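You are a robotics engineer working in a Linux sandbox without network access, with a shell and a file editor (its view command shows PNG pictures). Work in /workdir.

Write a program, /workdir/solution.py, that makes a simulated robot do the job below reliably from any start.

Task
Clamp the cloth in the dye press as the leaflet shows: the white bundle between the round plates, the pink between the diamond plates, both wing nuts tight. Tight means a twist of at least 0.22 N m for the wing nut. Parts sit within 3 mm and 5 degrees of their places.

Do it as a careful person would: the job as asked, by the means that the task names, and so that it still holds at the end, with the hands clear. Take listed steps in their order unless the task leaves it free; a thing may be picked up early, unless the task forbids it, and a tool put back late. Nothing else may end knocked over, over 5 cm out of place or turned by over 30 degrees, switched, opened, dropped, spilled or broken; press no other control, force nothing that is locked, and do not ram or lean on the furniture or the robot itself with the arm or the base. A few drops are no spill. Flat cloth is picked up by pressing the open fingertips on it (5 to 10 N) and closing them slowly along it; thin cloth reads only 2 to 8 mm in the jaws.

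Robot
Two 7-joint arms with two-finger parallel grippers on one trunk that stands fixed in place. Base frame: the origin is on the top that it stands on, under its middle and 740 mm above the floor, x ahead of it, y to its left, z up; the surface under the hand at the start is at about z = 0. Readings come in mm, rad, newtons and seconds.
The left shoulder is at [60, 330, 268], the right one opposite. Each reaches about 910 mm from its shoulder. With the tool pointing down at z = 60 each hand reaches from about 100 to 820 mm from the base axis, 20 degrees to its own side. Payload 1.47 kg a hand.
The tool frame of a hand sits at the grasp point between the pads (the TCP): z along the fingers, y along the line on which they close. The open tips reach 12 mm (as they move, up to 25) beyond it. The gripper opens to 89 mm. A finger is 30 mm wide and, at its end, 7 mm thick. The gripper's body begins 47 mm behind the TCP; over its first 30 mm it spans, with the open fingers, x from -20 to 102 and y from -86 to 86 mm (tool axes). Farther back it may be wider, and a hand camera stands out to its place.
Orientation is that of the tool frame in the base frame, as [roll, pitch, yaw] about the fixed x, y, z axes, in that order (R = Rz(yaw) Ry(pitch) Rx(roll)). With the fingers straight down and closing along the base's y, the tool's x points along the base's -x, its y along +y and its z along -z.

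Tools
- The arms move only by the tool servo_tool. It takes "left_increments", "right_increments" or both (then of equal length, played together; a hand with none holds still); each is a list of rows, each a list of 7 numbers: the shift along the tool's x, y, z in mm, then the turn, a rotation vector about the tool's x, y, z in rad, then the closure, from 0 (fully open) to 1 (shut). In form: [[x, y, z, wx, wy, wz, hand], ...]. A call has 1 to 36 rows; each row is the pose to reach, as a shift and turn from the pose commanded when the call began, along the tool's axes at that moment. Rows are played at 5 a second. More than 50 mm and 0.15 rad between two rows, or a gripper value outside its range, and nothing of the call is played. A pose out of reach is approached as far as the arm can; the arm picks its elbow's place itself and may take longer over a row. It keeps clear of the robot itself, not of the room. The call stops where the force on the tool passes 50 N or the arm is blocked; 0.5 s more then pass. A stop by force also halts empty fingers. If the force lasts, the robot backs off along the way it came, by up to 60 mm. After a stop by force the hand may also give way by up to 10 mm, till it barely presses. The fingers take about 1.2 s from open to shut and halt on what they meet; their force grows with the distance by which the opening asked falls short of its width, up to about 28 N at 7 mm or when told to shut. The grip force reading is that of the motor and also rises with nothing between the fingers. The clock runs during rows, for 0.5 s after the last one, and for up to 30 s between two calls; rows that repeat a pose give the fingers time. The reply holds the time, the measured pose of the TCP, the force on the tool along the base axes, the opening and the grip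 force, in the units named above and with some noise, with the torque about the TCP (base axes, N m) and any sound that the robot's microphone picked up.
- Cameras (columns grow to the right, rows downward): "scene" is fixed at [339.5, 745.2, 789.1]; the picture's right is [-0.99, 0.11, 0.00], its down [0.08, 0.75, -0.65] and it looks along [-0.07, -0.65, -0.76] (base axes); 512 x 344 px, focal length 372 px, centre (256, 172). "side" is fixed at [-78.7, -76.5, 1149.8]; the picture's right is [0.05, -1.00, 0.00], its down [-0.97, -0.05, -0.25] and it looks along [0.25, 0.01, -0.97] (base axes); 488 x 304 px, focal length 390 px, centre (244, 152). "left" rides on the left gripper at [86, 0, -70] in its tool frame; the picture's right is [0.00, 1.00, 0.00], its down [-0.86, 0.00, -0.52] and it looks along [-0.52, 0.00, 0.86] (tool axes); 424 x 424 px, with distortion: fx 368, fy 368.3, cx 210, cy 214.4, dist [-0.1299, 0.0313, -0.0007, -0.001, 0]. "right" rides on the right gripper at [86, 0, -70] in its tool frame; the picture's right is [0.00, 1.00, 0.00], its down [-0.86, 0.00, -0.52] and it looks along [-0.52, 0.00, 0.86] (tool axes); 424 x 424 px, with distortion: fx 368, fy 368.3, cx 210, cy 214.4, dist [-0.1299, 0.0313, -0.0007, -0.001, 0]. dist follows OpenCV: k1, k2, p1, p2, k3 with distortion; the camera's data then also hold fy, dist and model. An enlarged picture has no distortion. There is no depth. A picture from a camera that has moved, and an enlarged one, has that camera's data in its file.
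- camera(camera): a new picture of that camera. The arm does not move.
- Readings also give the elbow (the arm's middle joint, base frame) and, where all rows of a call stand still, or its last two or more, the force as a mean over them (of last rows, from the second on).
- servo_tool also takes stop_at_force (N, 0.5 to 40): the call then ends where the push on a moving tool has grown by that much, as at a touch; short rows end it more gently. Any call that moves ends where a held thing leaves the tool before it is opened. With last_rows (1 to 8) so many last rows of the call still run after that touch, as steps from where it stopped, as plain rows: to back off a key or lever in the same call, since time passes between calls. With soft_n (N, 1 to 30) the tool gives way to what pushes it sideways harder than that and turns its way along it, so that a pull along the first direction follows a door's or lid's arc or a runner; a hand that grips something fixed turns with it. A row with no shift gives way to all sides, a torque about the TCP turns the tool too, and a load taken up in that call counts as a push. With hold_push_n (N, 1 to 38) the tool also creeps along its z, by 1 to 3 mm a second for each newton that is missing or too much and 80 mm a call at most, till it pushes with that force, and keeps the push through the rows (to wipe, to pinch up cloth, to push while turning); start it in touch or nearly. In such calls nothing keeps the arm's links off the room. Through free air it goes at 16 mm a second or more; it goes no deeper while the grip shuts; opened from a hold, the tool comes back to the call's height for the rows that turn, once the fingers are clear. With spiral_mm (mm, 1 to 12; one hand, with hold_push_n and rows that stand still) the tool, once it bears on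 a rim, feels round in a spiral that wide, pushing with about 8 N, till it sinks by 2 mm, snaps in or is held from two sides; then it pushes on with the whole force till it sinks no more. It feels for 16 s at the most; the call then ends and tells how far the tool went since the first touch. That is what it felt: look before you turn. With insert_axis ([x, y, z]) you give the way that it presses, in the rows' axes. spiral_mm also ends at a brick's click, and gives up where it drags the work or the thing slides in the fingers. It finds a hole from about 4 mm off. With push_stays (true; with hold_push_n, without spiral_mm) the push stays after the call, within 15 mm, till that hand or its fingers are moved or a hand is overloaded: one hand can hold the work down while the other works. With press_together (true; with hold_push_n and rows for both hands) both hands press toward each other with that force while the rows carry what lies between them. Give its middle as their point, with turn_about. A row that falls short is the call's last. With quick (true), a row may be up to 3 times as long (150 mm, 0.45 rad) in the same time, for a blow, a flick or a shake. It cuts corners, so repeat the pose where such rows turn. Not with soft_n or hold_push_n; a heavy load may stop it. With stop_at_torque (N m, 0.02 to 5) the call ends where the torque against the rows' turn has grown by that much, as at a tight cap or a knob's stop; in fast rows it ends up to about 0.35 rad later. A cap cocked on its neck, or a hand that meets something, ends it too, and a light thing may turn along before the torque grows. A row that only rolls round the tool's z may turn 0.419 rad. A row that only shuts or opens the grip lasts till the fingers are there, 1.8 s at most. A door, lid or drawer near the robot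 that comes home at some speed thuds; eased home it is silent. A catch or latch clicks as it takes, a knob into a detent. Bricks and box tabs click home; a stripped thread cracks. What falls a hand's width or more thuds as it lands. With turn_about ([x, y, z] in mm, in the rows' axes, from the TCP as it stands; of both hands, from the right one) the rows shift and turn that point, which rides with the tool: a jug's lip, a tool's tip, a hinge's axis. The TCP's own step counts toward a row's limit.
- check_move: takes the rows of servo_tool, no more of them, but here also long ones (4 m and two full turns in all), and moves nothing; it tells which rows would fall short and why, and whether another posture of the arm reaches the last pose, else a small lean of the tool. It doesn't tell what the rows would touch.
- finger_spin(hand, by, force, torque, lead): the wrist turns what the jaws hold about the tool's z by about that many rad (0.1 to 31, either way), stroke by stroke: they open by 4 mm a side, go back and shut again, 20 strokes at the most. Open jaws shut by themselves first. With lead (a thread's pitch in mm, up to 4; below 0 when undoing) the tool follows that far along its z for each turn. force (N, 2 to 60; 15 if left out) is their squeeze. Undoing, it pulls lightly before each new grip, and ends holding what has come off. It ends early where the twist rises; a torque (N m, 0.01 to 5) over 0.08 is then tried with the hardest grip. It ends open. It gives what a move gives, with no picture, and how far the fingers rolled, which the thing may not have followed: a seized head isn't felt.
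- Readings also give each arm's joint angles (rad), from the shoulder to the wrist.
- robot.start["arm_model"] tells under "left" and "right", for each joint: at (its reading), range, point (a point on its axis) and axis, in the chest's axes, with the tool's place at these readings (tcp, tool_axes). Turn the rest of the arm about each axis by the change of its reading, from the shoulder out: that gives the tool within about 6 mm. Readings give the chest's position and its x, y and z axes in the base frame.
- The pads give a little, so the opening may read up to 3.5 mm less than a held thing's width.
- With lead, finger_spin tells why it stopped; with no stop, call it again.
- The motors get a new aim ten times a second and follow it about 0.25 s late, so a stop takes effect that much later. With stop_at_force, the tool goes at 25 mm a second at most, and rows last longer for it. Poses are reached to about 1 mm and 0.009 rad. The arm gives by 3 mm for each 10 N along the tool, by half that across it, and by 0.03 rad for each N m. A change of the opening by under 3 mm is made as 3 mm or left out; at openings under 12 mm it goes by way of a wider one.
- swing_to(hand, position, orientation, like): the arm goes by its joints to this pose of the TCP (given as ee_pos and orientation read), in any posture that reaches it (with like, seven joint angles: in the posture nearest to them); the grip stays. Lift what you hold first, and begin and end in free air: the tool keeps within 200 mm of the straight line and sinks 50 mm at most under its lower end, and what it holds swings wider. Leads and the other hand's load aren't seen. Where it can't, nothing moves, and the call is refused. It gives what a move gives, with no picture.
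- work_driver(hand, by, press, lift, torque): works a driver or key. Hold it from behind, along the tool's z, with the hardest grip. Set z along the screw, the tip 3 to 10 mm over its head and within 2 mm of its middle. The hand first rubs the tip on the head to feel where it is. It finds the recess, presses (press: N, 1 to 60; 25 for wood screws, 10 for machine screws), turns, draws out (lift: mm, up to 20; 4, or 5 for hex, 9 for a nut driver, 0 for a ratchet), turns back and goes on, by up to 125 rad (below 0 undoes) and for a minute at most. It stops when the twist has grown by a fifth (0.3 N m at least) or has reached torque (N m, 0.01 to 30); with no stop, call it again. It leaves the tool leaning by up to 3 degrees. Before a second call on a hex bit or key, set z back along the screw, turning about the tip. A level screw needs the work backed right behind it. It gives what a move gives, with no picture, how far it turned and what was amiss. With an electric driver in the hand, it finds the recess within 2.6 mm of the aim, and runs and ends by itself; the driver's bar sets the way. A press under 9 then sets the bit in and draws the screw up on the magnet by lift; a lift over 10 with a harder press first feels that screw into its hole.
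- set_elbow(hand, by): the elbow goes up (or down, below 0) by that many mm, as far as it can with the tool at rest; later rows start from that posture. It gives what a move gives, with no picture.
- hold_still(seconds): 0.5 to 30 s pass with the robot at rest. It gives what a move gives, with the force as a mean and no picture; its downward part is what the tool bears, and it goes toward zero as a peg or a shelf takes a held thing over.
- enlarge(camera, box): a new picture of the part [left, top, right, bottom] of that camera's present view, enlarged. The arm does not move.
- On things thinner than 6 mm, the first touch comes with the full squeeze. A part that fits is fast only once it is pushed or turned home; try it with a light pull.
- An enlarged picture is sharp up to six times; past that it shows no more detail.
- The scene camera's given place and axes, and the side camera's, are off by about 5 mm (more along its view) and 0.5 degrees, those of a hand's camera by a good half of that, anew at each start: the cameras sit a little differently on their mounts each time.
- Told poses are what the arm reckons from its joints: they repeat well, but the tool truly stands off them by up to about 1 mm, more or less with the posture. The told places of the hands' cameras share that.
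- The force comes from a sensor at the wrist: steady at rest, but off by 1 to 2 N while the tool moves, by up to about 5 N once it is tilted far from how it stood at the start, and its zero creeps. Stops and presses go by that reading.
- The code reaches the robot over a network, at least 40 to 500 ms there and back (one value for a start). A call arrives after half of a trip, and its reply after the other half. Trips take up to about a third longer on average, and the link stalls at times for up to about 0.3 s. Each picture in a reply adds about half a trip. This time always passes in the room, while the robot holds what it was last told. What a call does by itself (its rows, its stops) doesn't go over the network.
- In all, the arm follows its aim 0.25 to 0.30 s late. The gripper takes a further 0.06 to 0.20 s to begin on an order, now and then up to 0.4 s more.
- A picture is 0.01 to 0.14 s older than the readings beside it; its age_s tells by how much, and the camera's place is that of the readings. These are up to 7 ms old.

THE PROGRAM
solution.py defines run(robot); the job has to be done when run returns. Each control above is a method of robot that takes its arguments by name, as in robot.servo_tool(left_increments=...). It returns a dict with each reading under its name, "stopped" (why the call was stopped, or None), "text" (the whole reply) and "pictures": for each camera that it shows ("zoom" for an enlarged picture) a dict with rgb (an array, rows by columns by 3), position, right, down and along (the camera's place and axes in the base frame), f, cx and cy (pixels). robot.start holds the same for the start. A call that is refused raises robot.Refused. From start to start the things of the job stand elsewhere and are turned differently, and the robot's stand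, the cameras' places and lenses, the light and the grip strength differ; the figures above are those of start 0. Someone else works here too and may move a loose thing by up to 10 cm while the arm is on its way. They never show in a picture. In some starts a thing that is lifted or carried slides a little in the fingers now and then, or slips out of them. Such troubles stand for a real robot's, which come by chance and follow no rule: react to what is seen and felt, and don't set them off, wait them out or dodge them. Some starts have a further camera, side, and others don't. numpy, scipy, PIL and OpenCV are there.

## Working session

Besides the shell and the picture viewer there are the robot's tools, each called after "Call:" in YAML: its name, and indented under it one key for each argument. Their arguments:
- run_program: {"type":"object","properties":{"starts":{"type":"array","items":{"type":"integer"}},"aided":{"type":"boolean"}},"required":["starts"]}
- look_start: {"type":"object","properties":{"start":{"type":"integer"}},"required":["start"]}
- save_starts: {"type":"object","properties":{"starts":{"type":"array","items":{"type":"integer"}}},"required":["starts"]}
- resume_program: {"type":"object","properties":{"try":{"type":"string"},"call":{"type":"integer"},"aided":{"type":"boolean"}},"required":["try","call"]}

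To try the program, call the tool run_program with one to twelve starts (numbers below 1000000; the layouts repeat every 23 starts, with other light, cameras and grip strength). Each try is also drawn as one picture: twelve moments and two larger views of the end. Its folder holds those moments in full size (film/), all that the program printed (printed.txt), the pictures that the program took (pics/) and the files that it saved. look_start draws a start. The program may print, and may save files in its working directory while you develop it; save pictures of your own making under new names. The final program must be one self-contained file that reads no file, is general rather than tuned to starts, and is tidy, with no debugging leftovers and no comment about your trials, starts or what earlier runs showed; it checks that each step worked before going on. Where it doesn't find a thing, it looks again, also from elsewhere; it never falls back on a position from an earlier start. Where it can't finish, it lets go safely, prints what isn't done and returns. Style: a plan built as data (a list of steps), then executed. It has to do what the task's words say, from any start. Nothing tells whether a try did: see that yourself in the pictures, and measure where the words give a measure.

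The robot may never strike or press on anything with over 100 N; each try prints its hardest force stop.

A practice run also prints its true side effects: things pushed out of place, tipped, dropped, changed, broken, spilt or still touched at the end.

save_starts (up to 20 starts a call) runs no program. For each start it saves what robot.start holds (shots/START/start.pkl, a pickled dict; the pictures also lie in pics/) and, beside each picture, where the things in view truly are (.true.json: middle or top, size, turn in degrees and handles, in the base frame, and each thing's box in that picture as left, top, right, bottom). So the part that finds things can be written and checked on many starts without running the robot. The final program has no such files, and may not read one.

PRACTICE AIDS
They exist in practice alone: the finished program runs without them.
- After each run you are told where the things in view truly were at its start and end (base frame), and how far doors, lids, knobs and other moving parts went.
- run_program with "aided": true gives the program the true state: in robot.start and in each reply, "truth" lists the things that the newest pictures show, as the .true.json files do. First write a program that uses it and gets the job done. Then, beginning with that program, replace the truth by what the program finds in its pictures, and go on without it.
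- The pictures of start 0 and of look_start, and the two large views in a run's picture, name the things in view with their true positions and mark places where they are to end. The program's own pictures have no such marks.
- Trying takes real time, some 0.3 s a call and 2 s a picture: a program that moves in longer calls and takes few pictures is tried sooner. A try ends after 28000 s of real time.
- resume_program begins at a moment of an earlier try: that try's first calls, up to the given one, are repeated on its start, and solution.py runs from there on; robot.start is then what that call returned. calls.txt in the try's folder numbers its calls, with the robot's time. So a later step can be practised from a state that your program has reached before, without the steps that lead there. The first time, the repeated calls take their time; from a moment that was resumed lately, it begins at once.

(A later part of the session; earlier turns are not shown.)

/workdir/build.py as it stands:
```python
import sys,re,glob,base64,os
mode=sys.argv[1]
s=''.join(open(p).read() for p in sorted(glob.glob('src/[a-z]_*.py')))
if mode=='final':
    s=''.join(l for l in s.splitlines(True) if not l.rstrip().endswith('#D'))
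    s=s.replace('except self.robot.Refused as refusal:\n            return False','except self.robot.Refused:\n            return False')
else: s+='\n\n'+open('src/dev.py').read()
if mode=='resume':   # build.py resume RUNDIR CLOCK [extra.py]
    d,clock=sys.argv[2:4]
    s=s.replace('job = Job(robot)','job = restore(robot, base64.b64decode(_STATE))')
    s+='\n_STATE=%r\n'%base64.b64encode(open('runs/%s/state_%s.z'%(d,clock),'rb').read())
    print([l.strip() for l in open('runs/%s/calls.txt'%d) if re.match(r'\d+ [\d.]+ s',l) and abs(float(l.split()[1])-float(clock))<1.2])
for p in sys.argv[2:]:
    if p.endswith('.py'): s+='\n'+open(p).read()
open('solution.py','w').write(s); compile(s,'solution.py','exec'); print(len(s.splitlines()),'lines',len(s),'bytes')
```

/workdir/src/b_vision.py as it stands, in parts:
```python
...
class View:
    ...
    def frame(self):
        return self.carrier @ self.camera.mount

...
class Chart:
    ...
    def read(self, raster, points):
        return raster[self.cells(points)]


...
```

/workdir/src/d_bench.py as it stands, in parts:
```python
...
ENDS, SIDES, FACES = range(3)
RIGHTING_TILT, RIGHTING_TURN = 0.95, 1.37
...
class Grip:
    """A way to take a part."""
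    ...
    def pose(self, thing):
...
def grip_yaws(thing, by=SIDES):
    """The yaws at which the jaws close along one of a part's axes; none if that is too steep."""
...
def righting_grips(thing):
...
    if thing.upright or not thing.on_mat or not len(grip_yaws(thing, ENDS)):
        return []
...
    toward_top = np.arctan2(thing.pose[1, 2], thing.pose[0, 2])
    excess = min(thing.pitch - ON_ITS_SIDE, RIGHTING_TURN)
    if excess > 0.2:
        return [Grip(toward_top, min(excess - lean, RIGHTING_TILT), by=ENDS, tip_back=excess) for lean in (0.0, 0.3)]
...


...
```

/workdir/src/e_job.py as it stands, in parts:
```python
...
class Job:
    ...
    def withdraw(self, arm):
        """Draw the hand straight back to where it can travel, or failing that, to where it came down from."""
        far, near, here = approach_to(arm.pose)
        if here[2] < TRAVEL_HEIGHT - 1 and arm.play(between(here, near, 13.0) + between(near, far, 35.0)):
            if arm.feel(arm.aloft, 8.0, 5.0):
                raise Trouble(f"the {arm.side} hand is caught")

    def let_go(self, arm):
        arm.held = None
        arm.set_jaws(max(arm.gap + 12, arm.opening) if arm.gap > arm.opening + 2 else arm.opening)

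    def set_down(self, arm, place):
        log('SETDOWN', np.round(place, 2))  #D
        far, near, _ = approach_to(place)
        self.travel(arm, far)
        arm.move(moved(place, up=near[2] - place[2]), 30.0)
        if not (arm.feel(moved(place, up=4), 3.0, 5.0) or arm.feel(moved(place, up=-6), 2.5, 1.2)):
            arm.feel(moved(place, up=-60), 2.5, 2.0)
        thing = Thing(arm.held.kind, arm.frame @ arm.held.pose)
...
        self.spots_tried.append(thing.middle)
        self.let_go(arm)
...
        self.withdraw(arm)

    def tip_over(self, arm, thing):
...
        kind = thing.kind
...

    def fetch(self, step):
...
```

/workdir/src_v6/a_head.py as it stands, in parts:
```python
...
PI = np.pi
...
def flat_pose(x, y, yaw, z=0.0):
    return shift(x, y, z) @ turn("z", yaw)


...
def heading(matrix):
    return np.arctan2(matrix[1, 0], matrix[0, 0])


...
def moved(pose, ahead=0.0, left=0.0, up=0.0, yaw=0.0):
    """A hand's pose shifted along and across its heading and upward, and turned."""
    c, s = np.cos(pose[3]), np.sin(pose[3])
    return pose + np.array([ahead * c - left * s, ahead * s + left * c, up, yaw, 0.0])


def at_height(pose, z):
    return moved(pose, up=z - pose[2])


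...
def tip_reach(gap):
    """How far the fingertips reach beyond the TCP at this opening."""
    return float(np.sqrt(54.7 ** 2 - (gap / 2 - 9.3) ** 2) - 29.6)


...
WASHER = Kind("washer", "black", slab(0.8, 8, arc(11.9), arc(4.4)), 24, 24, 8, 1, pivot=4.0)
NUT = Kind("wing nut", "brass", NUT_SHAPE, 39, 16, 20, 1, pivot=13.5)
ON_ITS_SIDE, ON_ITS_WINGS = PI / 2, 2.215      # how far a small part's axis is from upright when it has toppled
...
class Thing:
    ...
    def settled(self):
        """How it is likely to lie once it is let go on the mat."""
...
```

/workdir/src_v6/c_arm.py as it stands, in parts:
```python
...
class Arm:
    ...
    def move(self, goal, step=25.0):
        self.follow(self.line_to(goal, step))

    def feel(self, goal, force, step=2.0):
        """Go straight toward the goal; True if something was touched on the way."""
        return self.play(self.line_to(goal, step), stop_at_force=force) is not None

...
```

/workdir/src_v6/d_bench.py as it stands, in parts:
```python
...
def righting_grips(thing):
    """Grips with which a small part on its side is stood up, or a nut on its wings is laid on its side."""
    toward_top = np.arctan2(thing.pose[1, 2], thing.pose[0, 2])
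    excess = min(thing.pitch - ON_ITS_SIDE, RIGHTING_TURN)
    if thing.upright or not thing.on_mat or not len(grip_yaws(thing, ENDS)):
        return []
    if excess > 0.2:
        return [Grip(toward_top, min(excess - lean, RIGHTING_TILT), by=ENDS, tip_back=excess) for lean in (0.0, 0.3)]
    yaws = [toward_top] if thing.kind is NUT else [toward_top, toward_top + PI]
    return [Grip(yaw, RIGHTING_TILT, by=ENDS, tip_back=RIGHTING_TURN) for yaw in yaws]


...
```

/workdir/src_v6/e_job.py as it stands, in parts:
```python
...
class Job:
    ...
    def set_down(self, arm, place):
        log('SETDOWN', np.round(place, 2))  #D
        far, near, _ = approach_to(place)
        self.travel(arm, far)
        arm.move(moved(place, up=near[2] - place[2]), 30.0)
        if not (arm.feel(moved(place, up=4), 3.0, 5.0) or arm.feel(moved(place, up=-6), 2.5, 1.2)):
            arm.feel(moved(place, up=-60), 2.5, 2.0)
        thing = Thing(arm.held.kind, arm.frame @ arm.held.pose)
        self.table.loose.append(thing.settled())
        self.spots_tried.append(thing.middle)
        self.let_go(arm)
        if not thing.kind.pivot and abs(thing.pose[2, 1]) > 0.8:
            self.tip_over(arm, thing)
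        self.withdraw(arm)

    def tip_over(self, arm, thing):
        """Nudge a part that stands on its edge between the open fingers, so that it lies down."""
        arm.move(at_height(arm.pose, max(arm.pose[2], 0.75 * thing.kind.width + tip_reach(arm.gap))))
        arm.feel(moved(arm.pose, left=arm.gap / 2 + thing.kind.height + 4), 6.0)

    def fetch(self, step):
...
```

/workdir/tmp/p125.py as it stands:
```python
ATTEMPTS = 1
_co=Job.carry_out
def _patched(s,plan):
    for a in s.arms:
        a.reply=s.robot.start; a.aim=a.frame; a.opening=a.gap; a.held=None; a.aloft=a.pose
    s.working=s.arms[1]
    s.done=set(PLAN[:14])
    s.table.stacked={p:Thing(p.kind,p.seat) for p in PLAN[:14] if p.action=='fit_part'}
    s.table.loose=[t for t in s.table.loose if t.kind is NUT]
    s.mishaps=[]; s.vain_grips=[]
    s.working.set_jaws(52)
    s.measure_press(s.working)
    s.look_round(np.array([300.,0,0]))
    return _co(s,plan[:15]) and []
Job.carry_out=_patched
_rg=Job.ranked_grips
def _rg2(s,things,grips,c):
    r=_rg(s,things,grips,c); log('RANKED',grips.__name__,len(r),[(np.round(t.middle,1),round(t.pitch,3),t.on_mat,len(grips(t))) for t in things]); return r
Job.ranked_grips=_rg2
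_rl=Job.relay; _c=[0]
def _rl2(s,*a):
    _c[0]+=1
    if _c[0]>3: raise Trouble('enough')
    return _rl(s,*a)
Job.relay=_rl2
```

```bash
cd /workdir && cat > tmp/e1.py <<'E'
def sub(f,a,b):
    s=open(f).read()
    if b in s and a not in s: return print('already',f)
    assert s.count(a)==1,(f,a,s.count(a)); open(f,'w').write(s.replace(a,b))
sub('src/d_bench.py','''    """Grips with which a small part on its side is stood up, or a nut on its wings is laid on its side."""
    toward_top = np.arctan2(thing.pose[1, 2], thing.pose[0, 2])
    excess = min(thing.pitch - ON_ITS_SIDE, RIGHTING_TURN)
    if thing.upright or not thing.on_mat or not len(grip_yaws(thing, ENDS)):
        return []
    if excess > 0.2:
        return [Grip(toward_top, min(excess - lean, RIGHTING_TILT), by=ENDS, tip_back=excess) for lean in (0.0, 0.3)]
    yaws = [toward_top] if thing.kind is NUT else [toward_top, toward_top + PI]
    return [Grip(yaw, RIGHTING_TILT, by=ENDS, tip_back=RIGHTING_TURN) for yaw in yaws]
''','''    """Grips with which a washer on its edge is laid flat, and a nut goes from its wings to its side, or on to its foot."""
    if thing.upright or not thing.on_mat or not len(grip_yaws(thing, ENDS)):
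        return []
    if thing.kind is WASHER:
        return [Grip(yaw, by=FACES) for yaw in grip_yaws(thing, FACES)]
    toward_top = np.arctan2(thing.pose[1, 2], thing.pose[0, 2])
    excess = min(thing.pitch - ON_ITS_SIDE, RIGHTING_TURN)
    if excess > 0.2:
        return [Grip(toward_top, min(excess - lean, RIGHTING_TILT), by=ENDS, tip_back=excess) for lean in (0.0, 0.3)]
    return [Grip(toward_top, RIGHTING_TILT, by=ENDS, tip_back=RIGHTING_TURN)]
''')
sub('src/e_job.py','''        self.table.loose.append(thing.settled())
        self.spots_tried.append(thing.middle)
        self.let_go(arm)
        if not thing.kind.pivot and abs(thing.pose[2, 1]) > 0.8:
            self.tip_over(arm, thing)
        self.withdraw(arm)

    def tip_over(self, arm, thing):
        """Nudge a part that stands on its edge between the open fingers, so that it lies down."""
        arm.move(at_height(arm.pose, max(arm.pose[2], 0.75 * thing.kind.width + tip_reach(arm.gap))))
        arm.feel(moved(arm.pose, left=arm.gap / 2 + thing.kind.height + 4), 6.0)
''','''        on_edge = thing.kind is not NUT and abs(arm.held.pose[1, 2]) > 0.8
        self.spots_tried.append(thing.middle)
        self.let_go(arm)
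        self.table.loose.append(self.tip_over(arm, thing) if on_edge else thing.settled())
        self.withdraw(arm)

    def tip_over(self, arm, thing):
        """Nudge a part that stands on its edge between the open fingers. Gives it as it should then lie."""
        kind = thing.kind
        x, y, _ = thing.middle + (kind.width + kind.height) / 2 * arm.frame[:3, 1]
        arm.move(at_height(arm.pose, max(arm.pose[2], 0.75 * kind.width + tip_reach(arm.gap))))
        arm.feel(moved(arm.pose, left=arm.gap / 2 + kind.height + 4), 6.0)
        return Thing(kind, flat_pose(x, y, heading(thing.pose)))
''')
E
python3 tmp/e1.py; python3 build.py resume 040_start125 342.2 tmp/p125.py
```

```text
['229 341.1 s servo_tool', '230 342.2 s hold_still', '231 342.3 s enlarge', '232 342.8 s check_move']
2345 lines 817946 bytes
```

Call:
resume_program:
  try: "039_start125"
  call: 648

```text
start 125: the program ran to its end; ended at 952 s after 82 calls; force stops 0; side effects: none; picture: runs/044_start125/film.png
truly, at the start (base frame, mm): dye press base middle [178.0, -147.0, 59.0], turned -176.0 degrees; round plate middle [144.0, 14.0, 5.0], turned -67.0 degrees; white cloth bundle middle [208.0, 204.0, 9.0], turned 23.0 degrees; round plate middle [269.0, 7.0, 5.0], turned -72.0 degrees; diamond plate middle [171.0, -348.0, 5.0], turned -70.0 degrees; pink cloth bundle middle [183.0, -499.0, 9.0], turned -52.0 degrees; diamond plate middle [284.0, -401.0, 5.0], turned -95.0 degrees; clamp bar middle [407.0, -345.0, 6.0], turned 117.0 degrees; thick washer middle [311.0, -109.0, 4.0], turned 68.0 degrees; thick washer middle [391.0, 55.0, 4.0], turned 28.0 degrees; wing nut middle [397.0, -203.0, 10.0], turned 16.0 degrees; wing nut middle [315.0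, -183.0, 8.0], turned 144.0 degrees; leaflet middle [589.0, -173.0, 133.0], turned -87.0 degrees; sealed dye tub middle [515.0, 180.0, 42.0], turned -101.0 degrees; sealed dye tub middle [515.0, -580.0, 42.0], turned -74.0 degrees; sealed dye tub middle [355.0, -750.0, 42.0], turned -83.0 degrees
truly, at the end (base frame, mm): dye press base middle [213.0, -145.0, 59.0], turned -174.0 degrees; round plate middle [213.0, -144.0, 42.0], turned 6.0 degrees; white cloth bundle middle [213.0, -145.0, 29.0], turned 7.0 degrees; round plate middle [212.0, -144.0, 15.0], turned 6.0 degrees; diamond plate middle [213.0, -145.0, 78.0], turned 7.0 degrees; pink cloth bundle middle [212.0, -145.0, 65.0], turned 7.0 degrees; diamond plate middle [213.0, -145.0, 51.0], turned 6.0 degrees; clamp bar middle [214.0, -145.0, 89.0], turned -174.0 degrees; thick washer middle [281.0, -137.0, 99.0], turned 98.0 degrees; thick washer middle [145.0, -153.0, 99.0], turned 73.0 degrees; wing nut middle [397.0, -203.0, 10.0], turned 16.0 degrees; wing nut middle [382.0, 216.0, 10.0], turned -149.0 degrees; wound wool ball middle [335.0, 770.0, 32.0], turned 60.0 degrees; leaflet middle [589.0, -173.0, 133.0], turned -87.0 degrees
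```

```bash
cd /workdir && grep -v "  play" $(ls -d runs/*_start125 | tail -n 1)/log.txt | grep -v -E "^(VIEW|calib|stud|check)" | cut -c1-200 | tail -n 40
```

```text
PRESS right 213.79 -144.89 6.43 136.23
review wing nut [ 397. -204.   10.] [0.8  0.89] 0.89
seen wing nut [ 397.8 -203.7    7.8] 15.6 False 0.88
seen wing nut [ 396.6 -202.3   10. ] 14.3 True 0.91
seen wing nut [380.4 216.5  10. ] 32.7 True 0.9
  hunt washer [305.4  20.   10.5] [-91. -80.  31.] 0.7 True
  hunt washer [305.4  20.   10.5] [ -82.   89. -142.] 0.7 True
  hunt washer [305.1  19.9   9.7] [ 67. -88.  56.] 0.7 False
  hunt washer [305.4  20.   10.5] [-91. -80.  31.] 0.7 True
STEP second washer 0 880.5 8 10:27:19
RANKED fitting_grips 0 [(array([305.4,  20. ,  10.5]), 1.574, True, 0)]
RANKED righting_grips 4 [(array([305.4,  20. ,  10.5]), 1.574, True, 2)]
RANKED levelling_grips 0 [(array([305.4,  20. ,  10.5]), 1.574, True, 0)]
RANKED shifting_grips 51 [(array([305.4,  20. ,  10.5]), 1.574, True, 28)]
PICK right washer [305.  20.  11.] Grip(yaw=np.float64(3.658727008219686), tilt=0.0, ahead=0.0, by=2, rise=0.0, tip_back=0.0)
seen washer [307.7  21.2  11.9] 30.2 False 0.76
recognise washer [309.5   17.52  10.53] [2.11 0.96 0.  ] 31.4 0.87 0.79
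recognise washer [306.58  16.75  10.53] [-2.92 -0.77  0.  ] 31.7 0.91 0.93
gripped 7.9 8.1 24.9 [ 0.5  0.2 -0.7]
SETDOWN [220.   -20.    27.7    4.19   0.  ]
RANKED fitting_grips 23 [(array([233.8, -28. ,   4. ]), 0.0, np.True_, 16)]
PICK right washer [234. -28.   4.] Grip(yaw=np.float64(4.319689898685965), tilt=0.0, ahead=0.0, by=1, rise=0.0, tip_back=0.0)
seen washer [230.1 -25.9   4. ] 10.2 True 0.93
recognise washer [229.95 -25.41   0.  ] [-0.16  0.46  0.  ] 23.4 0.84 0.91
gripped 23.2 23.7 24.6 [ 0.3  0.3 -0.7]
INHAND washer [-0.28  0.7  26.99] change [0.01 0.7  0.09] [ 0.    -0.    -0.244] 0.97 [0.96 0.23]
LOWER second washer left 0.61 entry -22.39
PRESS right 214.51 -145.06 6.31 137.33
WASHER 0.39 0.05 0.84
```

```bash
cd /workdir && python3 build.py dev && cp -r src src_v7
grep -l slipped runs/0[23]*/printed.txt | cut -d/ -f2 | tr '\n' ' '
```

```text
2317 lines 119391 bytes
021_start18 021_start19 024_start8 026_start41 026_start42 026_start44 027_start54 027_start55 027_start56 027_start60 027_start61 029_start61 031_start61 032_start78 032_start79 032_start83 032_start85 034_start88 034_start92 034_start93 034_start96 034_start97 034_start98 036_start101 036_start106 036_start92 038_start110 038_start113 038_start117 038_start119 039_start124 039_start125 039_start132 
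```

Call:
run_program:
  starts: [128,113,117,125,132,110,119,124]

```text
start 128: the program ran to its end; ended at 1309 s after 941 calls; force stops 0; side effects: none; picture: runs/045_start128/film.png
truly, at the start (base frame, mm): dye press base middle [173.0, 36.0, 59.0], turned -80.0 degrees; round plate middle [158.0, 265.0, 5.0], turned -85.0 degrees; white cloth bundle middle [158.0, 513.0, 9.0], turned 30.0 degrees; round plate middle [265.0, 269.0, 5.0], turned -103.0 degrees; diamond plate middle [86.0, -173.0, 5.0], turned -115.0 degrees; pink cloth bundle middle [216.0, -323.0, 9.0], turned -105.0 degrees; diamond plate middle [226.0, -172.0, 5.0], turned -94.0 degrees; clamp bar middle [366.0, -55.0, 6.0], turned 82.0 degrees; thick washer middle [51.0, 130.0, 4.0], turned -70.0 degrees; thick washer middle [83.0, 81.0, 4.0], turned -8.0 degrees; wing nut middle [318.0, 101.0, 10.0], turned -30.0 degrees; wing nut middle [292.0, -19.0, 10.0], turned -22.0 degrees; leaflet middle [545.0, 2.0, 133.0], turned -89.0 degrees; sealed dye tub middle [465.0, 430.0, 42.0], turned -101.0 degrees; sealed dye tub middle [555.0, 600.0, 42.0], turned -92.0 degrees; sealed dye tub middle [465.0, -330.0, 42.0], turned -74.0 degrees
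truly, at the end (base frame, mm): dye press base middle [173.0, 36.0, 59.0], turned -82.0 degrees; round plate middle [173.0, 35.0, 42.0], turned -82.0 degrees; white cloth bundle middle [174.0, 36.0, 29.0], turned -82.0 degrees; round plate middle [173.0, 36.0, 16.0], turned 98.0 degrees; diamond plate middle [173.0, 36.0, 78.0], turned -82.0 degrees; pink cloth bundle middle [173.0, 37.0, 65.0], turned -81.0 degrees; diamond plate middle [173.0, 36.0, 51.0], turned -82.0 degrees; clamp bar middle [173.0, 37.0, 89.0], turned 98.0 degrees; thick washer middle [182.0, -31.0, 99.0], turned -162.0 degrees; thick washer middle [163.0, 104.0, 99.0], turned 43.0 degrees; wing nut middle [183.0, -31.0, 113.0], turned 76.0 degrees; wing nut middle [164.0, 103.0, 113.0], turned 10.0 degrees; sealed dye tub middle [305.0, 600.0, 42.0], turned -110.0 degrees; sealed dye tub middle [305.0, -500.0, 42.0], turned -83.0 degrees
second washer: no place to look from
tighten the first wing nut: tight at 0.67 N m
tighten the second wing nut: tight at 0.59 N m

start 113: the program ran to its end; ended at 1272 s after 881 calls; force stops 0; side effects: none; picture: runs/045_start113/film.png
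truly, at the start (base frame, mm): dye press base middle [196.0, -84.0, 59.0], turned -100.0 degrees; round plate middle [154.0, 126.0, 5.0], turned -106.0 degrees; white cloth bundle middle [224.0, 297.0, 9.0], turned -55.0 degrees; round plate middle [283.0, 132.0, 5.0], turned -90.0 degrees; diamond plate middle [169.0, -330.0, 5.0], turned -77.0 degrees; pink cloth bundle middle [196.0, -478.0, 9.0], turned -89.0 degrees; diamond plate middle [300.0, -328.0, 5.0], turned -94.0 degrees; clamp bar middle [416.0, -221.0, 6.0], turned 90.0 degrees; thick washer middle [381.0, 68.0, 4.0], turned -73.0 degrees; thick washer middle [307.0, -165.0, 4.0], turned -78.0 degrees; wing nut middle [336.0, 7.0, 8.0], turned 23.0 degrees; wing nut middle [318.0, -57.0, 10.0], turned -25.0 degrees; leaflet middle [562.0, -110.0, 133.0], turned -95.0 degrees; sealed dye tub middle [515.0, 280.0, 42.0], turned -101.0 degrees; sealed dye tub middle [515.0, -480.0, 42.0], turned -74.0 degrees
truly, at the end (base frame, mm): dye press base middle [196.0, -85.0, 59.0], turned -101.0 degrees; round plate middle [197.0, -84.0, 42.0], turned -101.0 degrees; white cloth bundle middle [196.0, -84.0, 29.0], turned 80.0 degrees; round plate middle [196.0, -84.0, 16.0], turned -101.0 degrees; diamond plate middle [196.0, -84.0, 78.0], turned 79.0 degrees; pink cloth bundle middle [196.0, -85.0, 65.0], turned 79.0 degrees; diamond plate middle [197.0, -85.0, 51.0], turned -100.0 degrees; clamp bar middle [196.0, -84.0, 89.0], turned 79.0 degrees; thick washer middle [208.0, -18.0, 99.0], turned -98.0 degrees; thick washer middle [182.0, -152.0, 99.0], turned -74.0 degrees; wing nut middle [209.0, -18.0, 113.0], turned 171.0 degrees; wing nut middle [184.0, -151.0, 113.0], turned -78.0 degrees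; sealed dye tub middle [355.0, -650.0, 42.0], turned -83.0 degrees; wound wool ball middle [335.0, 870.0, 32.0], turned 60.0 degrees; sealed dye tub middle [355.0, 450.0, 42.0], turned -110.0 degrees
first round plate: the round plate slipped out of the fingers
second round plate: the round plate slipped out of the fingers
first diamond plate: the diamond plate slipped out of the fingers
first diamond plate: the diamond plate slipped out of the fingers
tighten the first wing nut: tight at 0.66 N m
tighten the second wing nut: tight at 0.61 N m

start 117: the program ran to its end; ended at 1134 s after 836 calls; force stops 0; side effects: none; picture: runs/045_start117/film.png
truly, at the start (base frame, mm): dye press base middle [209.0, 91.0, 59.0], turned -82.0 degrees; round plate middle [183.0, 356.0, 5.0], turned -76.0 degrees; white cloth bundle middle [368.0, 468.0, 9.0], turned -15.0 degrees; round plate middle [420.0, 269.0, 5.0], turned 105.0 degrees; diamond plate middle [131.0, -121.0, 5.0], turned -65.0 degrees; pink cloth bundle middle [325.0, -336.0, 9.0], turned -146.0 degrees; diamond plate middle [282.0, -157.0, 5.0], turned -70.0 degrees; clamp bar middle [421.0, -87.0, 6.0], turned -77.0 degrees; thick washer middle [74.0, 110.0, 4.0], turned -70.0 degrees; thick washer middle [438.0, 105.0, 4.0], turned -66.0 degrees; wing nut middle [349.0, 102.0, 8.0], turned -2.0 degrees; wing nut middle [313.0, 19.0, 8.0], turned -70.0 degrees; leaflet middle [598.0, 116.0, 133.0], turned -87.0 degrees; sealed dye tub middle [515.0, 480.0, 42.0], turned -101.0 degrees; sealed dye tub middle [515.0, -280.0, 42.0], turned -74.0 degrees
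truly, at the end (base frame, mm): dye press base middle [211.0, 92.0, 59.0], turned -83.0 degrees; round plate middle [211.0, 91.0, 42.0], turned 97.0 degrees; white cloth bundle middle [212.0, 91.0, 29.0], turned -83.0 degrees; round plate middle [211.0, 91.0, 16.0], turned 97.0 degrees; diamond plate middle [211.0, 92.0, 78.0], turned -83.0 degrees; pink cloth bundle middle [211.0, 93.0, 65.0], turned -82.0 degrees; diamond plate middle [210.0, 92.0, 51.0], turned -83.0 degrees; clamp bar middle [211.0, 92.0, 89.0], turned -83.0 degrees; thick washer middle [202.0, 158.0, 99.0], turned -31.0 degrees; thick washer middle [218.0, 24.0, 99.0], turned -89.0 degrees; wing nut middle [219.0, 24.0, 113.0], turned 57.0 degrees; wing nut middle [202.0, 159.0, 113.0], turned -126.0 degrees; sealed dye tub middle [355.0, 650.0, 42.0], turned -110.0 degrees; sealed dye tub middle [355.0, -450.0, 42.0], turned -83.0 degrees
put on the second wing nut: the left arm was stopped: it fell short
tighten the first wing nut: tight at 0.58 N m
tighten the second wing nut: tight at 0.46 N m

start 125: the program ran to its end; ended at 1370 s after 1009 calls; force stops 0; side effects: none; picture: runs/045_start125/film.png
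truly, at the start (base frame, mm): dye press base middle [178.0, -147.0, 59.0], turned -176.0 degrees; round plate middle [144.0, 14.0, 5.0], turned -67.0 degrees; white cloth bundle middle [208.0, 204.0, 9.0], turned 23.0 degrees; round plate middle [269.0, 7.0, 5.0], turned -72.0 degrees; diamond plate middle [171.0, -348.0, 5.0], turned -70.0 degrees; pink cloth bundle middle [183.0, -499.0, 9.0], turned -52.0 degrees; diamond plate middle [284.0, -401.0, 5.0], turned -95.0 degrees; clamp bar middle [407.0, -345.0, 6.0], turned 117.0 degrees; thick washer middle [311.0, -109.0, 4.0], turned 68.0 degrees; thick washer middle [391.0, 55.0, 4.0], turned 28.0 degrees; wing nut middle [397.0, -203.0, 10.0], turned 16.0 degrees; wing nut middle [315.0, -183.0, 8.0], turned 144.0 degrees; leaflet middle [589.0, -173.0, 133.0], turned -87.0 degrees; sealed dye tub middle [515.0, 180.0, 42.0], turned -101.0 degrees; sealed dye tub middle [515.0, -580.0, 42.0], turned -74.0 degrees; sealed dye tub middle [355.0, -750.0, 42.0], turned -83.0 degrees
truly, at the end (base frame, mm): dye press base middle [213.0, -147.0, 59.0], turned -174.0 degrees; round plate middle [214.0, -146.0, 42.0], turned -174.0 degrees; white cloth bundle middle [214.0, -147.0, 29.0], turned 6.0 degrees; round plate middle [213.0, -146.0, 16.0], turned 6.0 degrees; diamond plate middle [214.0, -147.0, 78.0], turned 6.0 degrees; pink cloth bundle middle [214.0, -146.0, 65.0], turned 6.0 degrees; diamond plate middle [214.0, -147.0, 51.0], turned 7.0 degrees; clamp bar middle [214.0, -146.0, 89.0], turned -174.0 degrees; thick washer middle [146.0, -153.0, 99.0], turned 86.0 degrees; thick washer middle [281.0, -140.0, 99.0], turned 34.0 degrees; wing nut middle [146.0, -154.0, 113.0], turned 129.0 degrees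; wing nut middle [281.0, -139.0, 113.0], turned 142.0 degrees; sealed dye tub middle [355.0, -750.0, 42.0], turned -83.0 degrees; sealed dye tub middle [515.0, -580.0, 42.0], turned -74.0 degrees
put on the second wing nut: the wing nut slipped out of the fingers
tighten the first wing nut: tight at 0.47 N m
tighten the second wing nut: tight at 0.53 N m

start 132: the program ran to its end; ended at 1287 s after 820 calls; force stops 0; side effects: none; picture: runs/045_start132/film.png
truly, at the start (base frame, mm): dye press base middle [170.0, -7.0, 59.0], turned -89.0 degrees; round plate middle [211.0, 191.0, 5.0], turned -90.0 degrees; white cloth bundle middle [268.0, 429.0, 9.0], turned 59.0 degrees; round plate middle [326.0, 232.0, 5.0], turned -99.0 degrees; diamond plate middle [203.0, -206.0, 5.0], turned 81.0 degrees; pink cloth bundle middle [268.0, -421.0, 9.0], turned -103.0 degrees; diamond plate middle [322.0, -253.0, 5.0], turned -72.0 degrees; clamp bar middle [399.0, -31.0, 6.0], turned -81.0 degrees; thick washer middle [16.0, 223.0, 4.0], turned -145.0 degrees; thick washer middle [437.0, 163.0, 4.0], turned -100.0 degrees; wing nut middle [298.0, 102.0, 8.0], turned -82.0 degrees; wing nut middle [309.0, -9.0, 10.0], turned -22.0 degrees; sealed dye tub middle [515.0, 380.0, 42.0], turned -101.0 degrees; leaflet middle [579.0, -66.0, 133.0], turned -86.0 degrees; sealed dye tub middle [515.0, -380.0, 42.0], turned -74.0 degrees; sealed dye tub middle [355.0, 550.0, 42.0], turned -110.0 degrees
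truly, at the end (base frame, mm): dye press base middle [168.0, -7.0, 59.0], turned -91.0 degrees; round plate middle [168.0, -6.0, 42.0], turned -91.0 degrees; white cloth bundle middle [169.0, -6.0, 29.0], turned -91.0 degrees; round plate middle [169.0, -6.0, 15.0], turned -91.0 degrees; diamond plate middle [167.0, -7.0, 78.0], turned -91.0 degrees; pink cloth bundle middle [168.0, -6.0, 65.0], turned -91.0 degrees; diamond plate middle [168.0, -7.0, 51.0], turned 89.0 degrees; clamp bar middle [168.0, -7.0, 88.0], turned -91.0 degrees; thick washer middle [168.0, 61.0, 98.0], turned -157.0 degrees; thick washer middle [167.0, -75.0, 99.0], turned -110.0 degrees; wing nut middle [169.0, 61.0, 112.0], turned -132.0 degrees; wing nut middle [167.0, -75.0, 113.0], turned -69.0 degrees; sealed dye tub middle [355.0, 550.0, 42.0], turned -110.0 degrees; sealed dye tub middle [355.0, -550.0, 42.0], turned -83.0 degrees; wound wool ball middle [335.0, 970.0, 32.0], turned 60.0 degrees
tighten the first wing nut: tight at 0.68 N m
tighten the second wing nut: tight at 0.68 N m

start 110: the program ran to its end; ended at 1341 s after 845 calls; force stops 0; side effects: none; picture: runs/045_start110/film.png
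truly, at the start (base frame, mm): dye press base middle [94.0, -163.0, 59.0], turned 74.0 degrees; round plate middle [172.0, 45.0, 5.0], turned -80.0 degrees; white cloth bundle middle [236.0, 228.0, 9.0], turned -68.0 degrees; round plate middle [346.0, 126.0, 5.0], turned -102.0 degrees; diamond plate middle [214.0, -320.0, 5.0], turned -84.0 degrees; pink cloth bundle middle [280.0, -508.0, 9.0], turned -51.0 degrees; diamond plate middle [312.0, -353.0, 5.0], turned -90.0 degrees; clamp bar middle [430.0, 18.0, 6.0], turned 86.0 degrees; thick washer middle [339.0, -120.0, 4.0], turned 48.0 degrees; thick washer middle [304.0, -183.0, 4.0], turned 167.0 degrees; wing nut middle [225.0, -180.0, 8.0], turned 128.0 degrees; wing nut middle [283.0, -64.0, 10.0], turned 40.0 degrees; sealed dye tub middle [515.0, -480.0, 42.0], turned -74.0 degrees; sealed dye tub middle [355.0, -650.0, 42.0], turned -83.0 degrees; leaflet middle [578.0, -184.0, 133.0], turned -90.0 degrees; sealed dye tub middle [605.0, -650.0, 42.0], turned -65.0 degrees
truly, at the end (base frame, mm): dye press base middle [107.0, -125.0, 59.0], turned 74.0 degrees; round plate middle [108.0, -125.0, 16.0], turned -106.0 degrees; white cloth bundle middle [107.0, -125.0, 29.0], turned 75.0 degrees; round plate middle [108.0, -124.0, 42.0], turned -106.0 degrees; diamond plate middle [107.0, -124.0, 78.0], turned -106.0 degrees; pink cloth bundle middle [108.0, -125.0, 65.0], turned 74.0 degrees; diamond plate middle [107.0, -124.0, 51.0], turned 74.0 degrees; clamp bar middle [107.0, -124.0, 89.0], turned 74.0 degrees; thick washer middle [88.0, -190.0, 99.0], turned 118.0 degrees; thick washer middle [125.0, -60.0, 99.0], turned -135.0 degrees; wing nut middle [126.0, -59.0, 113.0], turned 36.0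 degrees; wing nut middle [89.0, -190.0, 113.0], turned 101.0 degrees; sealed dye tub middle [355.0, -650.0, 42.0], turned -83.0 degrees
put on the first wing nut: the wing nut slipped out of the fingers
tighten the first wing nut: tight at 0.39 N m
tighten the second wing nut: tight at 0.49 N m

start 119: the program ran to its end; ended at 1055 s after 767 calls; force stops 0; side effects: none; picture: runs/045_start119/film.png
truly, at the start (base frame, mm): dye press base middle [173.0, -23.0, 59.0], turned -146.0 degrees; round plate middle [204.0, 212.0, 5.0], turned -89.0 degrees; white cloth bundle middle [294.0, 321.0, 9.0], turned 178.0 degrees; round plate middle [354.0, 189.0, 5.0], turned -70.0 degrees; diamond plate middle [202.0, -237.0, 5.0], turned -104.0 degrees; pink cloth bundle middle [242.0, -395.0, 9.0], turned 134.0 degrees; diamond plate middle [307.0, -234.0, 5.0], turned -100.0 degrees; clamp bar middle [369.0, 6.0, 6.0], turned -92.0 degrees; thick washer middle [350.0, -119.0, 4.0], turned 74.0 degrees; thick washer middle [85.0, 130.0, 4.0], turned -155.0 degrees; wing nut middle [310.0, 14.0, 8.0], turned 158.0 degrees; wing nut middle [310.0, -72.0, 10.0], turned 3.0 degrees; leaflet middle [566.0, 51.0, 133.0], turned -104.0 degrees; sealed dye tub middle [515.0, 380.0, 42.0], turned -101.0 degrees; sealed dye tub middle [515.0, -380.0, 42.0], turned -74.0 degrees; sealed dye tub middle [355.0, 550.0, 42.0], turned -110.0 degrees
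truly, at the end (base frame, mm): dye press base middle [173.0, -22.0, 59.0], turned -146.0 degrees; round plate middle [173.0, -22.0, 42.0], turned -146.0 degrees; white cloth bundle middle [173.0, -22.0, 29.0], turned 34.0 degrees; round plate middle [174.0, -22.0, 16.0], turned -146.0 degrees; diamond plate middle [172.0, -22.0, 78.0], turned 34.0 degrees; pink cloth bundle middle [173.0, -22.0, 65.0], turned -146.0 degrees; diamond plate middle [174.0, -22.0, 51.0], turned -146.0 degrees; clamp bar middle [173.0, -22.0, 89.0], turned -146.0 degrees; thick washer middle [116.0, -59.0, 99.0], turned 57.0 degrees; thick washer middle [229.0, 17.0, 99.0], turned -128.0 degrees; wing nut middle [229.0, 16.0, 113.0], turned 76.0 degrees; wing nut middle [116.0, -60.0, 113.0], turned 54.0 degrees; sealed dye tub middle [355.0, -550.0, 42.0], turned -83.0 degrees; sealed dye tub middle [355.0, 550.0, 42.0], turned -110.0 degrees
white bundle: the white bundle slipped out of the fingers
tighten the first wing nut: tight at 0.46 N m
tighten the second wing nut: tight at 0.58 N m

start 124: the program ran to its end; ended at 1500 s after 1101 calls; force stops 0; side effects: none; picture: runs/045_start124/film.png
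truly, at the start (base frame, mm): dye press base middle [145.0, 10.0, 59.0], turned 114.0 degrees; round plate middle [173.0, 233.0, 5.0], turned -97.0 degrees; white cloth bundle middle [353.0, 421.0, 9.0], turned -74.0 degrees; round plate middle [408.0, 191.0, 5.0], turned -59.0 degrees; diamond plate middle [117.0, -191.0, 5.0], turned -98.0 degrees; pink cloth bundle middle [262.0, -448.0, 9.0], turned -89.0 degrees; diamond plate middle [232.0, -227.0, 5.0], turned -80.0 degrees; clamp bar middle [405.0, 3.0, 6.0], turned -75.0 degrees; thick washer middle [442.0, -193.0, 4.0], turned -97.0 degrees; thick washer middle [395.0, -134.0, 4.0], turned -97.0 degrees; wing nut middle [253.0, 83.0, 8.0], turned -95.0 degrees; wing nut middle [277.0, -58.0, 10.0], turned 28.0 degrees; leaflet middle [597.0, -95.0, 133.0], turned -87.0 degrees; sealed dye tub middle [515.0, -380.0, 42.0], turned -74.0 degrees; sealed dye tub middle [515.0, 380.0, 42.0], turned -101.0 degrees; sealed dye tub middle [355.0, -550.0, 42.0], turned -83.0 degrees
truly, at the end (base frame, mm): dye press base middle [154.0, -10.0, 59.0], turned 114.0 degrees; round plate middle [155.0, -11.0, 42.0], turned -66.0 degrees; white cloth bundle middle [155.0, -11.0, 29.0], turned 114.0 degrees; round plate middle [154.0, -11.0, 16.0], turned -66.0 degrees; diamond plate middle [154.0, -11.0, 78.0], turned 114.0 degrees; pink cloth bundle middle [153.0, -10.0, 65.0], turned 114.0 degrees; diamond plate middle [154.0, -10.0, 51.0], turned -66.0 degrees; clamp bar middle [154.0, -11.0, 89.0], turned -66.0 degrees; thick washer middle [126.0, 51.0, 99.0], turned -44.0 degrees; thick washer middle [182.0, -73.0, 99.0], turned -57.0 degrees; wing nut middle [127.0, 52.0, 113.0], turned 17.0 degrees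; wing nut middle [182.0, -72.0, 113.0], turned 51.0 degrees; sealed dye tub middle [355.0, -550.0, 42.0], turned -83.0 degrees; sealed dye tub middle [355.0, 550.0, 42.0], turned -110.0 degrees
white bundle: the white bundle slipped out of the fingers
put on the second wing nut: the wing nut slipped out of the fingers
tighten the first wing nut: tight at 0.47 N m
tighten the second wing nut: tight at 0.48 N m
```

```bash
cd /workdir; grep -B28 -A3 TROUBLE runs/045_start128/log.txt | grep -v -E "^(calib|stud)" | cut -c1-190; echo ------; grep -B14 -A6 TROUBLE runs/045_start117/log.txt | cut -c1-290
```

```text
  play r 692.1 1 [ 52.54  99.25 168.     2.62   0.45] err [-1.  -0.3 -0.6] F [0.  0.6 0.1] M [-0.03  0.03 -0.07] gap 0.0 q [1.8 0.1 1.2 2.1] E 525.1   
  play r 696.7 20 [72.13 87.94 74.84  2.62  0.45] err [-0.3 -0.6 -0.7] F [0.1 0.3 0. ] M [ 0.    0.03 -0.05] gap 0.0 q [ 2.3 -0.1  1.   2.3] E 525.9 {'stop_at_force': 4.0}  
  play r 698.9 8 [86.44 79.68 40.63  2.62  0.45] err [-0.  -0.7 -0.2] F [-0.1  0.5  0.3] M [-0.02  0.02 -0.05] gap 0.0 q [ 2.4 -0.1  0.9  2.3] E 518.8 {'stop_at_force': 4.0}  
  play r 700.7 8 [86.44 79.68 31.63  2.62  0.45] err [-0.7  0.1  4.9] F [-0.1  0.4  0. ] M [-0.01  0.   -0.06] gap 0.0 q [ 2.4 -0.1  0.8  2.3] E 518.0 {'stop_at_force': 3.0} stopped in row 6
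  play r 704.9 22 [ 12.09 122.3   34.3    2.62   0.45] err [ 23.3 -13.3   1.9] F [ 1.2 -0.1  4.8] M [ 0.01  0.04 -0.05] gap 0.0 q [ 3.  -0.4  1.   2.5] E 513.2 {'stop_at_force': 18.0}  right
  play r 707.4 1 [ 35.4  109.    43.2    2.62   0.45] err [-0.2  0.1 -1.7] F [-0.2  0.3  0.1] M [ 0.   -0.01 -0.06] gap 0.0 q [ 3.  -0.3  1.   2.5] E 515.1   
  play r 708.8 1 [ 35.4  109.    43.2    2.62   0.45] err [-0.2  0.  -1.9] F [-0.2  0.2  0.1] M [ 0.02 -0.01 -0.04] gap 30.0 q [ 3.  -0.3  1.   2.5] E 515.1   
  play r 710.1 6 [  1.6  128.43 168.     2.62   0.45] err [  23.9  -14.2 -103.3] F [-0.2  0.6 -0.2] M [-0.05 -0.04 -0.07] gap 30.0 q [ 3.  -0.3  1.1  2.5] E 519.9   right hand out of reach, 
  play r 716.7 22 [ 52.54  99.25 168.     2.62   0.45] err [-0.2 -0.8  0.1] F [0.  0.  0.2] M [ 0.03  0.02 -0.04] gap 30.0 q [ 2.6 -0.3  1.3  2.4] E 549.0 {'stop_at_force': 8.0}  
UNTWIST right [-0.853 -0.176  2.587  2.037 -0.264  1.255  2.368]
  play r 719.2 9 [ 52.54  99.25 330.     2.62   0.  ] err [-1.3 -1.   0.6] F [0.5 0.5 0.3] M [-0.04  0.07 -0.01] gap 30.0 q [ 2.5 -0.1  1.4  2.2] E 563.8   
UNTWISTED [ 0.003 -0.679  0.     2.19   0.     1.63   0.   ] None
check right [ 70.23  81.02 250.     2.52   0.  ] every row is in reach
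  play r 727.4 14 [ 70.23  81.02 250.     2.52   0.  ] err [ 1.5 -0.   0.8] F [0.6 0.2 0. ] M [ 0.    0.08 -0.02] gap 52.0 q [1.2 0.8 1.5 1.5] E 460.2   
VIEW 68 right 728.5
check right [  3.98 122.87 250.     3.31   0.  ] every row is in reach
  play r 731.5 9 [  3.98 122.87 250.     3.31   0.  ] err [ 0.1 -0.3 -0.2] F [0.6 0.4 0.1] M [-0.03  0.09 -0.01] gap 52.0 q [1.3 0.7 1.4 0.9] E 487.1   
VIEW 69 right 732.6
check right [-110.91  178.47  250.      4.88    0.  ] right hand would fall short: row 4, 5, 6, 7, 8, 9, 10, 11, 12, 13, 14, 15 (row 4: the arm would meet the other arm; short by 10.0 mm and
check right [-114.25  198.19  290.      4.88    0.  ] right hand would fall short: row 4, 5, 6, 7, 8, 9, 10, 11, 12, 13, 14, 15 (row 4: the arm would meet the other arm; short by 12.0 mm and
check right [-117.59  217.91  330.      4.88    0.  ] right hand would fall short: row 3, 4, 5, 6, 7, 8, 9, 10, 11, 12, 13, 14, 15 (row 3: the arm would meet the other arm; short by 4.0 mm a
check right [-66.01 131.96 290.     5.27   0.  ] right hand would fall short: row 5, 6, 7, 8, 9, 10, 11, 12, 13, 14, 15, 16, 17, 18 (row 5: the arm would meet the other arm; short by 4.0 mm 
check right [-98.67 142.56 250.     4.49   0.  ] right hand would fall short: row 4, 5, 6, 7, 8, 9, 10, 11, 12 (row 4: the arm would meet the other arm; short by 5.0 mm and 0.052 rad; anothe
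check right [-133.24  145.02  290.      5.27    0.  ] right hand would fall short: row 4, 5, 6, 7, 8, 9, 10, 11, 12, 13, 14, 15, 16, 17, 18 (row 4: the arm would meet the other arm; short by
check right [ -7.32 151.32 250.     5.27   0.  ] right hand would fall short: row 5, 6, 7, 8, 9, 10, 11, 12, 13, 14, 15, 16, 17, 18 (row 5: the arm would meet the other arm; short by 2.0 mm 
check right [-143.87  161.96  330.      5.27    0.  ] right hand would fall short: row 4, 5, 6, 7, 8, 9, 10, 11, 12, 13, 14, 15, 16, 17, 18 (row 4: the arm would meet the other arm; short by
check right [  2.46 135.73 330.     5.27   0.  ] right hand would fall short: row 6, 7, 8, 9, 10, 11, 12, 13, 14, 15, 16, 17, 18 (row 6: the arm would meet the other arm; short by 4.0 mm and
check right [-59.61 174.99 330.     4.88   0.  ] right hand would fall short: row 4, 5, 6, 7, 8, 9, 10, 11, 12, 13, 14, 15 (row 4: the arm would meet the other arm; short by 3.0 mm and 0.052
TROUBLE no place to look from
STEP second washer 1 732.6 70 10:43:00
  play r 736.1 1 [  3.98 122.87 250.     3.31  -0.  ] err [-0.4  0.1 -0.4] F [0.6 0.6 0.2] M [-0.05  0.09 -0.01] gap 52.0 q [1.3 0.7 1.4 0.9] E 487.0   
check right [125.46  27.71 200.     3.31   0.  ] every row is in reach
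------
ELBOW UP [352.8 302.  310.9] [ 3.06  -1.41  -1.634  1.208 -0.476  1.815 -1.758] [392.2 -75.2 168.4] None
VIEW 65 left 647.3
seen wing nut [306.7 -87.7   7.6] 100.0 False 0.88
recognise wing nut [297.06 -89.3    7.96] [ 1.51 -0.23  0.  ] 97.7 0.78 0.94
  play l 649.1 4 [351.   -81.99  50.32   0.13   0.95] err [ 0.1  0.4 -0. ] F [0.6 1.  0.3] M [-0.08  0.03  0.11] gap 51.3 q [-1.7 -0.6  1.6 -1.8] E 262.0   
VIEW 66 left 650.2
recognise wing nut [297.07 -89.83   7.96] [ 0.01 -0.53  0.  ] 97.9 0.51 0.89
  play l 651.2 1 [341.31 -83.65  43.34   0.14   0.95] err [0.2 0.1 0.7] F [0.7 1.  0.1] M [-0.08  0.06  0.09] gap 51.3 q [-1.7 -0.6  1.6 -1.8] E 260.1   
  play l 653.0 6 [320.36 -86.57  28.21   0.14   0.95] err [ 0.1 -0.  -0.1] F [0.8 1.  0.1] M [-0.06  0.07  0.09] gap 51.3 q [-1.8 -0.6  1.5 -1.8] E 251.9 {'stop_at_force': 5.0}  
  play l 655.3 8 [320.36 -86.57  24.21   0.14   0.95] err [ 0.1 -0.1  0.5] F [0.6 1.2 0.2] M [-0.09  0.04  0.12] gap 51.3 q [-1.8 -0.6  1.5 -1.8] E 251.0 {'stop_at_force': 1.5}  
  play l 656.5 1 [320.36 -86.57  24.21   0.14   0.95] err [0.6 0.1 1.3] F [1.3 1.  3.5] M [-0.17  0.07  0.13] gap 37.5 q [-1.8 -0.6  1.5 -1.8] E 251.1   
gripped 37.5 37.9 21.5 [1.3 1.  3.5]
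  play l 659.0 4 [350.98 -82.3   50.32   0.14   0.95] err [0.  0.3 0.2] F [0.5 1.1 0. ] M [-0.08  0.03  0.11] gap 3.9 q [-1.7 -0.6  1.6 -1.8] E 262.1   
  play l 660.6 5 [392.87 -76.45 168.     0.14   0.95] err [-1.2  0.  -6.5] F [ 0.5  1.  -0.2] M [-0.07  0.04  0.1 ] gap 3.9 q [-1.6 -0.5  1.8 -1.8] E 307.1   left hand out of reach, approached as far as the arm can: row 5 (row 5: joint 1 at its end (1 is at the shoulder); short by 7.0 mm a
TROUBLE the left arm was stopped: it fell short
STEP put on the second wing nut 1 662.2 45 10:41:14
  play l 663.1 2 [397.32 -75.36 168.     0.15   0.95] err [-2.4  0.3 -6.1] F [ 0.6  1.1 -0.1] M [-0.09  0.03  0.1 ] gap 3.9 q [-1.6 -0.5  1.8 -1.8] E 307.0   left hand out of reach, approached as far as the arm can: row 1 (row 1: joint 1 at its end (1 is at the shoulder); short by 4.0 mm a
  play l 665.8 2 [391.34 -75.58 168.     0.14   0.95] err [-0.4  0.3  0.5] F [ 0.6  0.9 -0.6] M [-0.08  0.1   0.09] gap 3.9 q [-1.6 -0.5  1.8 -1.7] E 303.0 {'stop_at_force': 8.0}  
UNTWIST left [ 3.054 -1.45  -1.585  1.211 -0.52   1.829 -1.724]
  play l 668.2 9 [391.34 -75.58 330.     0.14   0.  ] err [0.4 0.3 0.7] F [0.4 1.2 0.1] M [-0.17  0.06 -0.02] gap 3.9 q [-1.4 -0.9  1.8 -1.6] E 466.9   
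UNTWISTED [ 0.002 -0.679 -0.002  2.192 -0.002  1.628  0.   ] None
```

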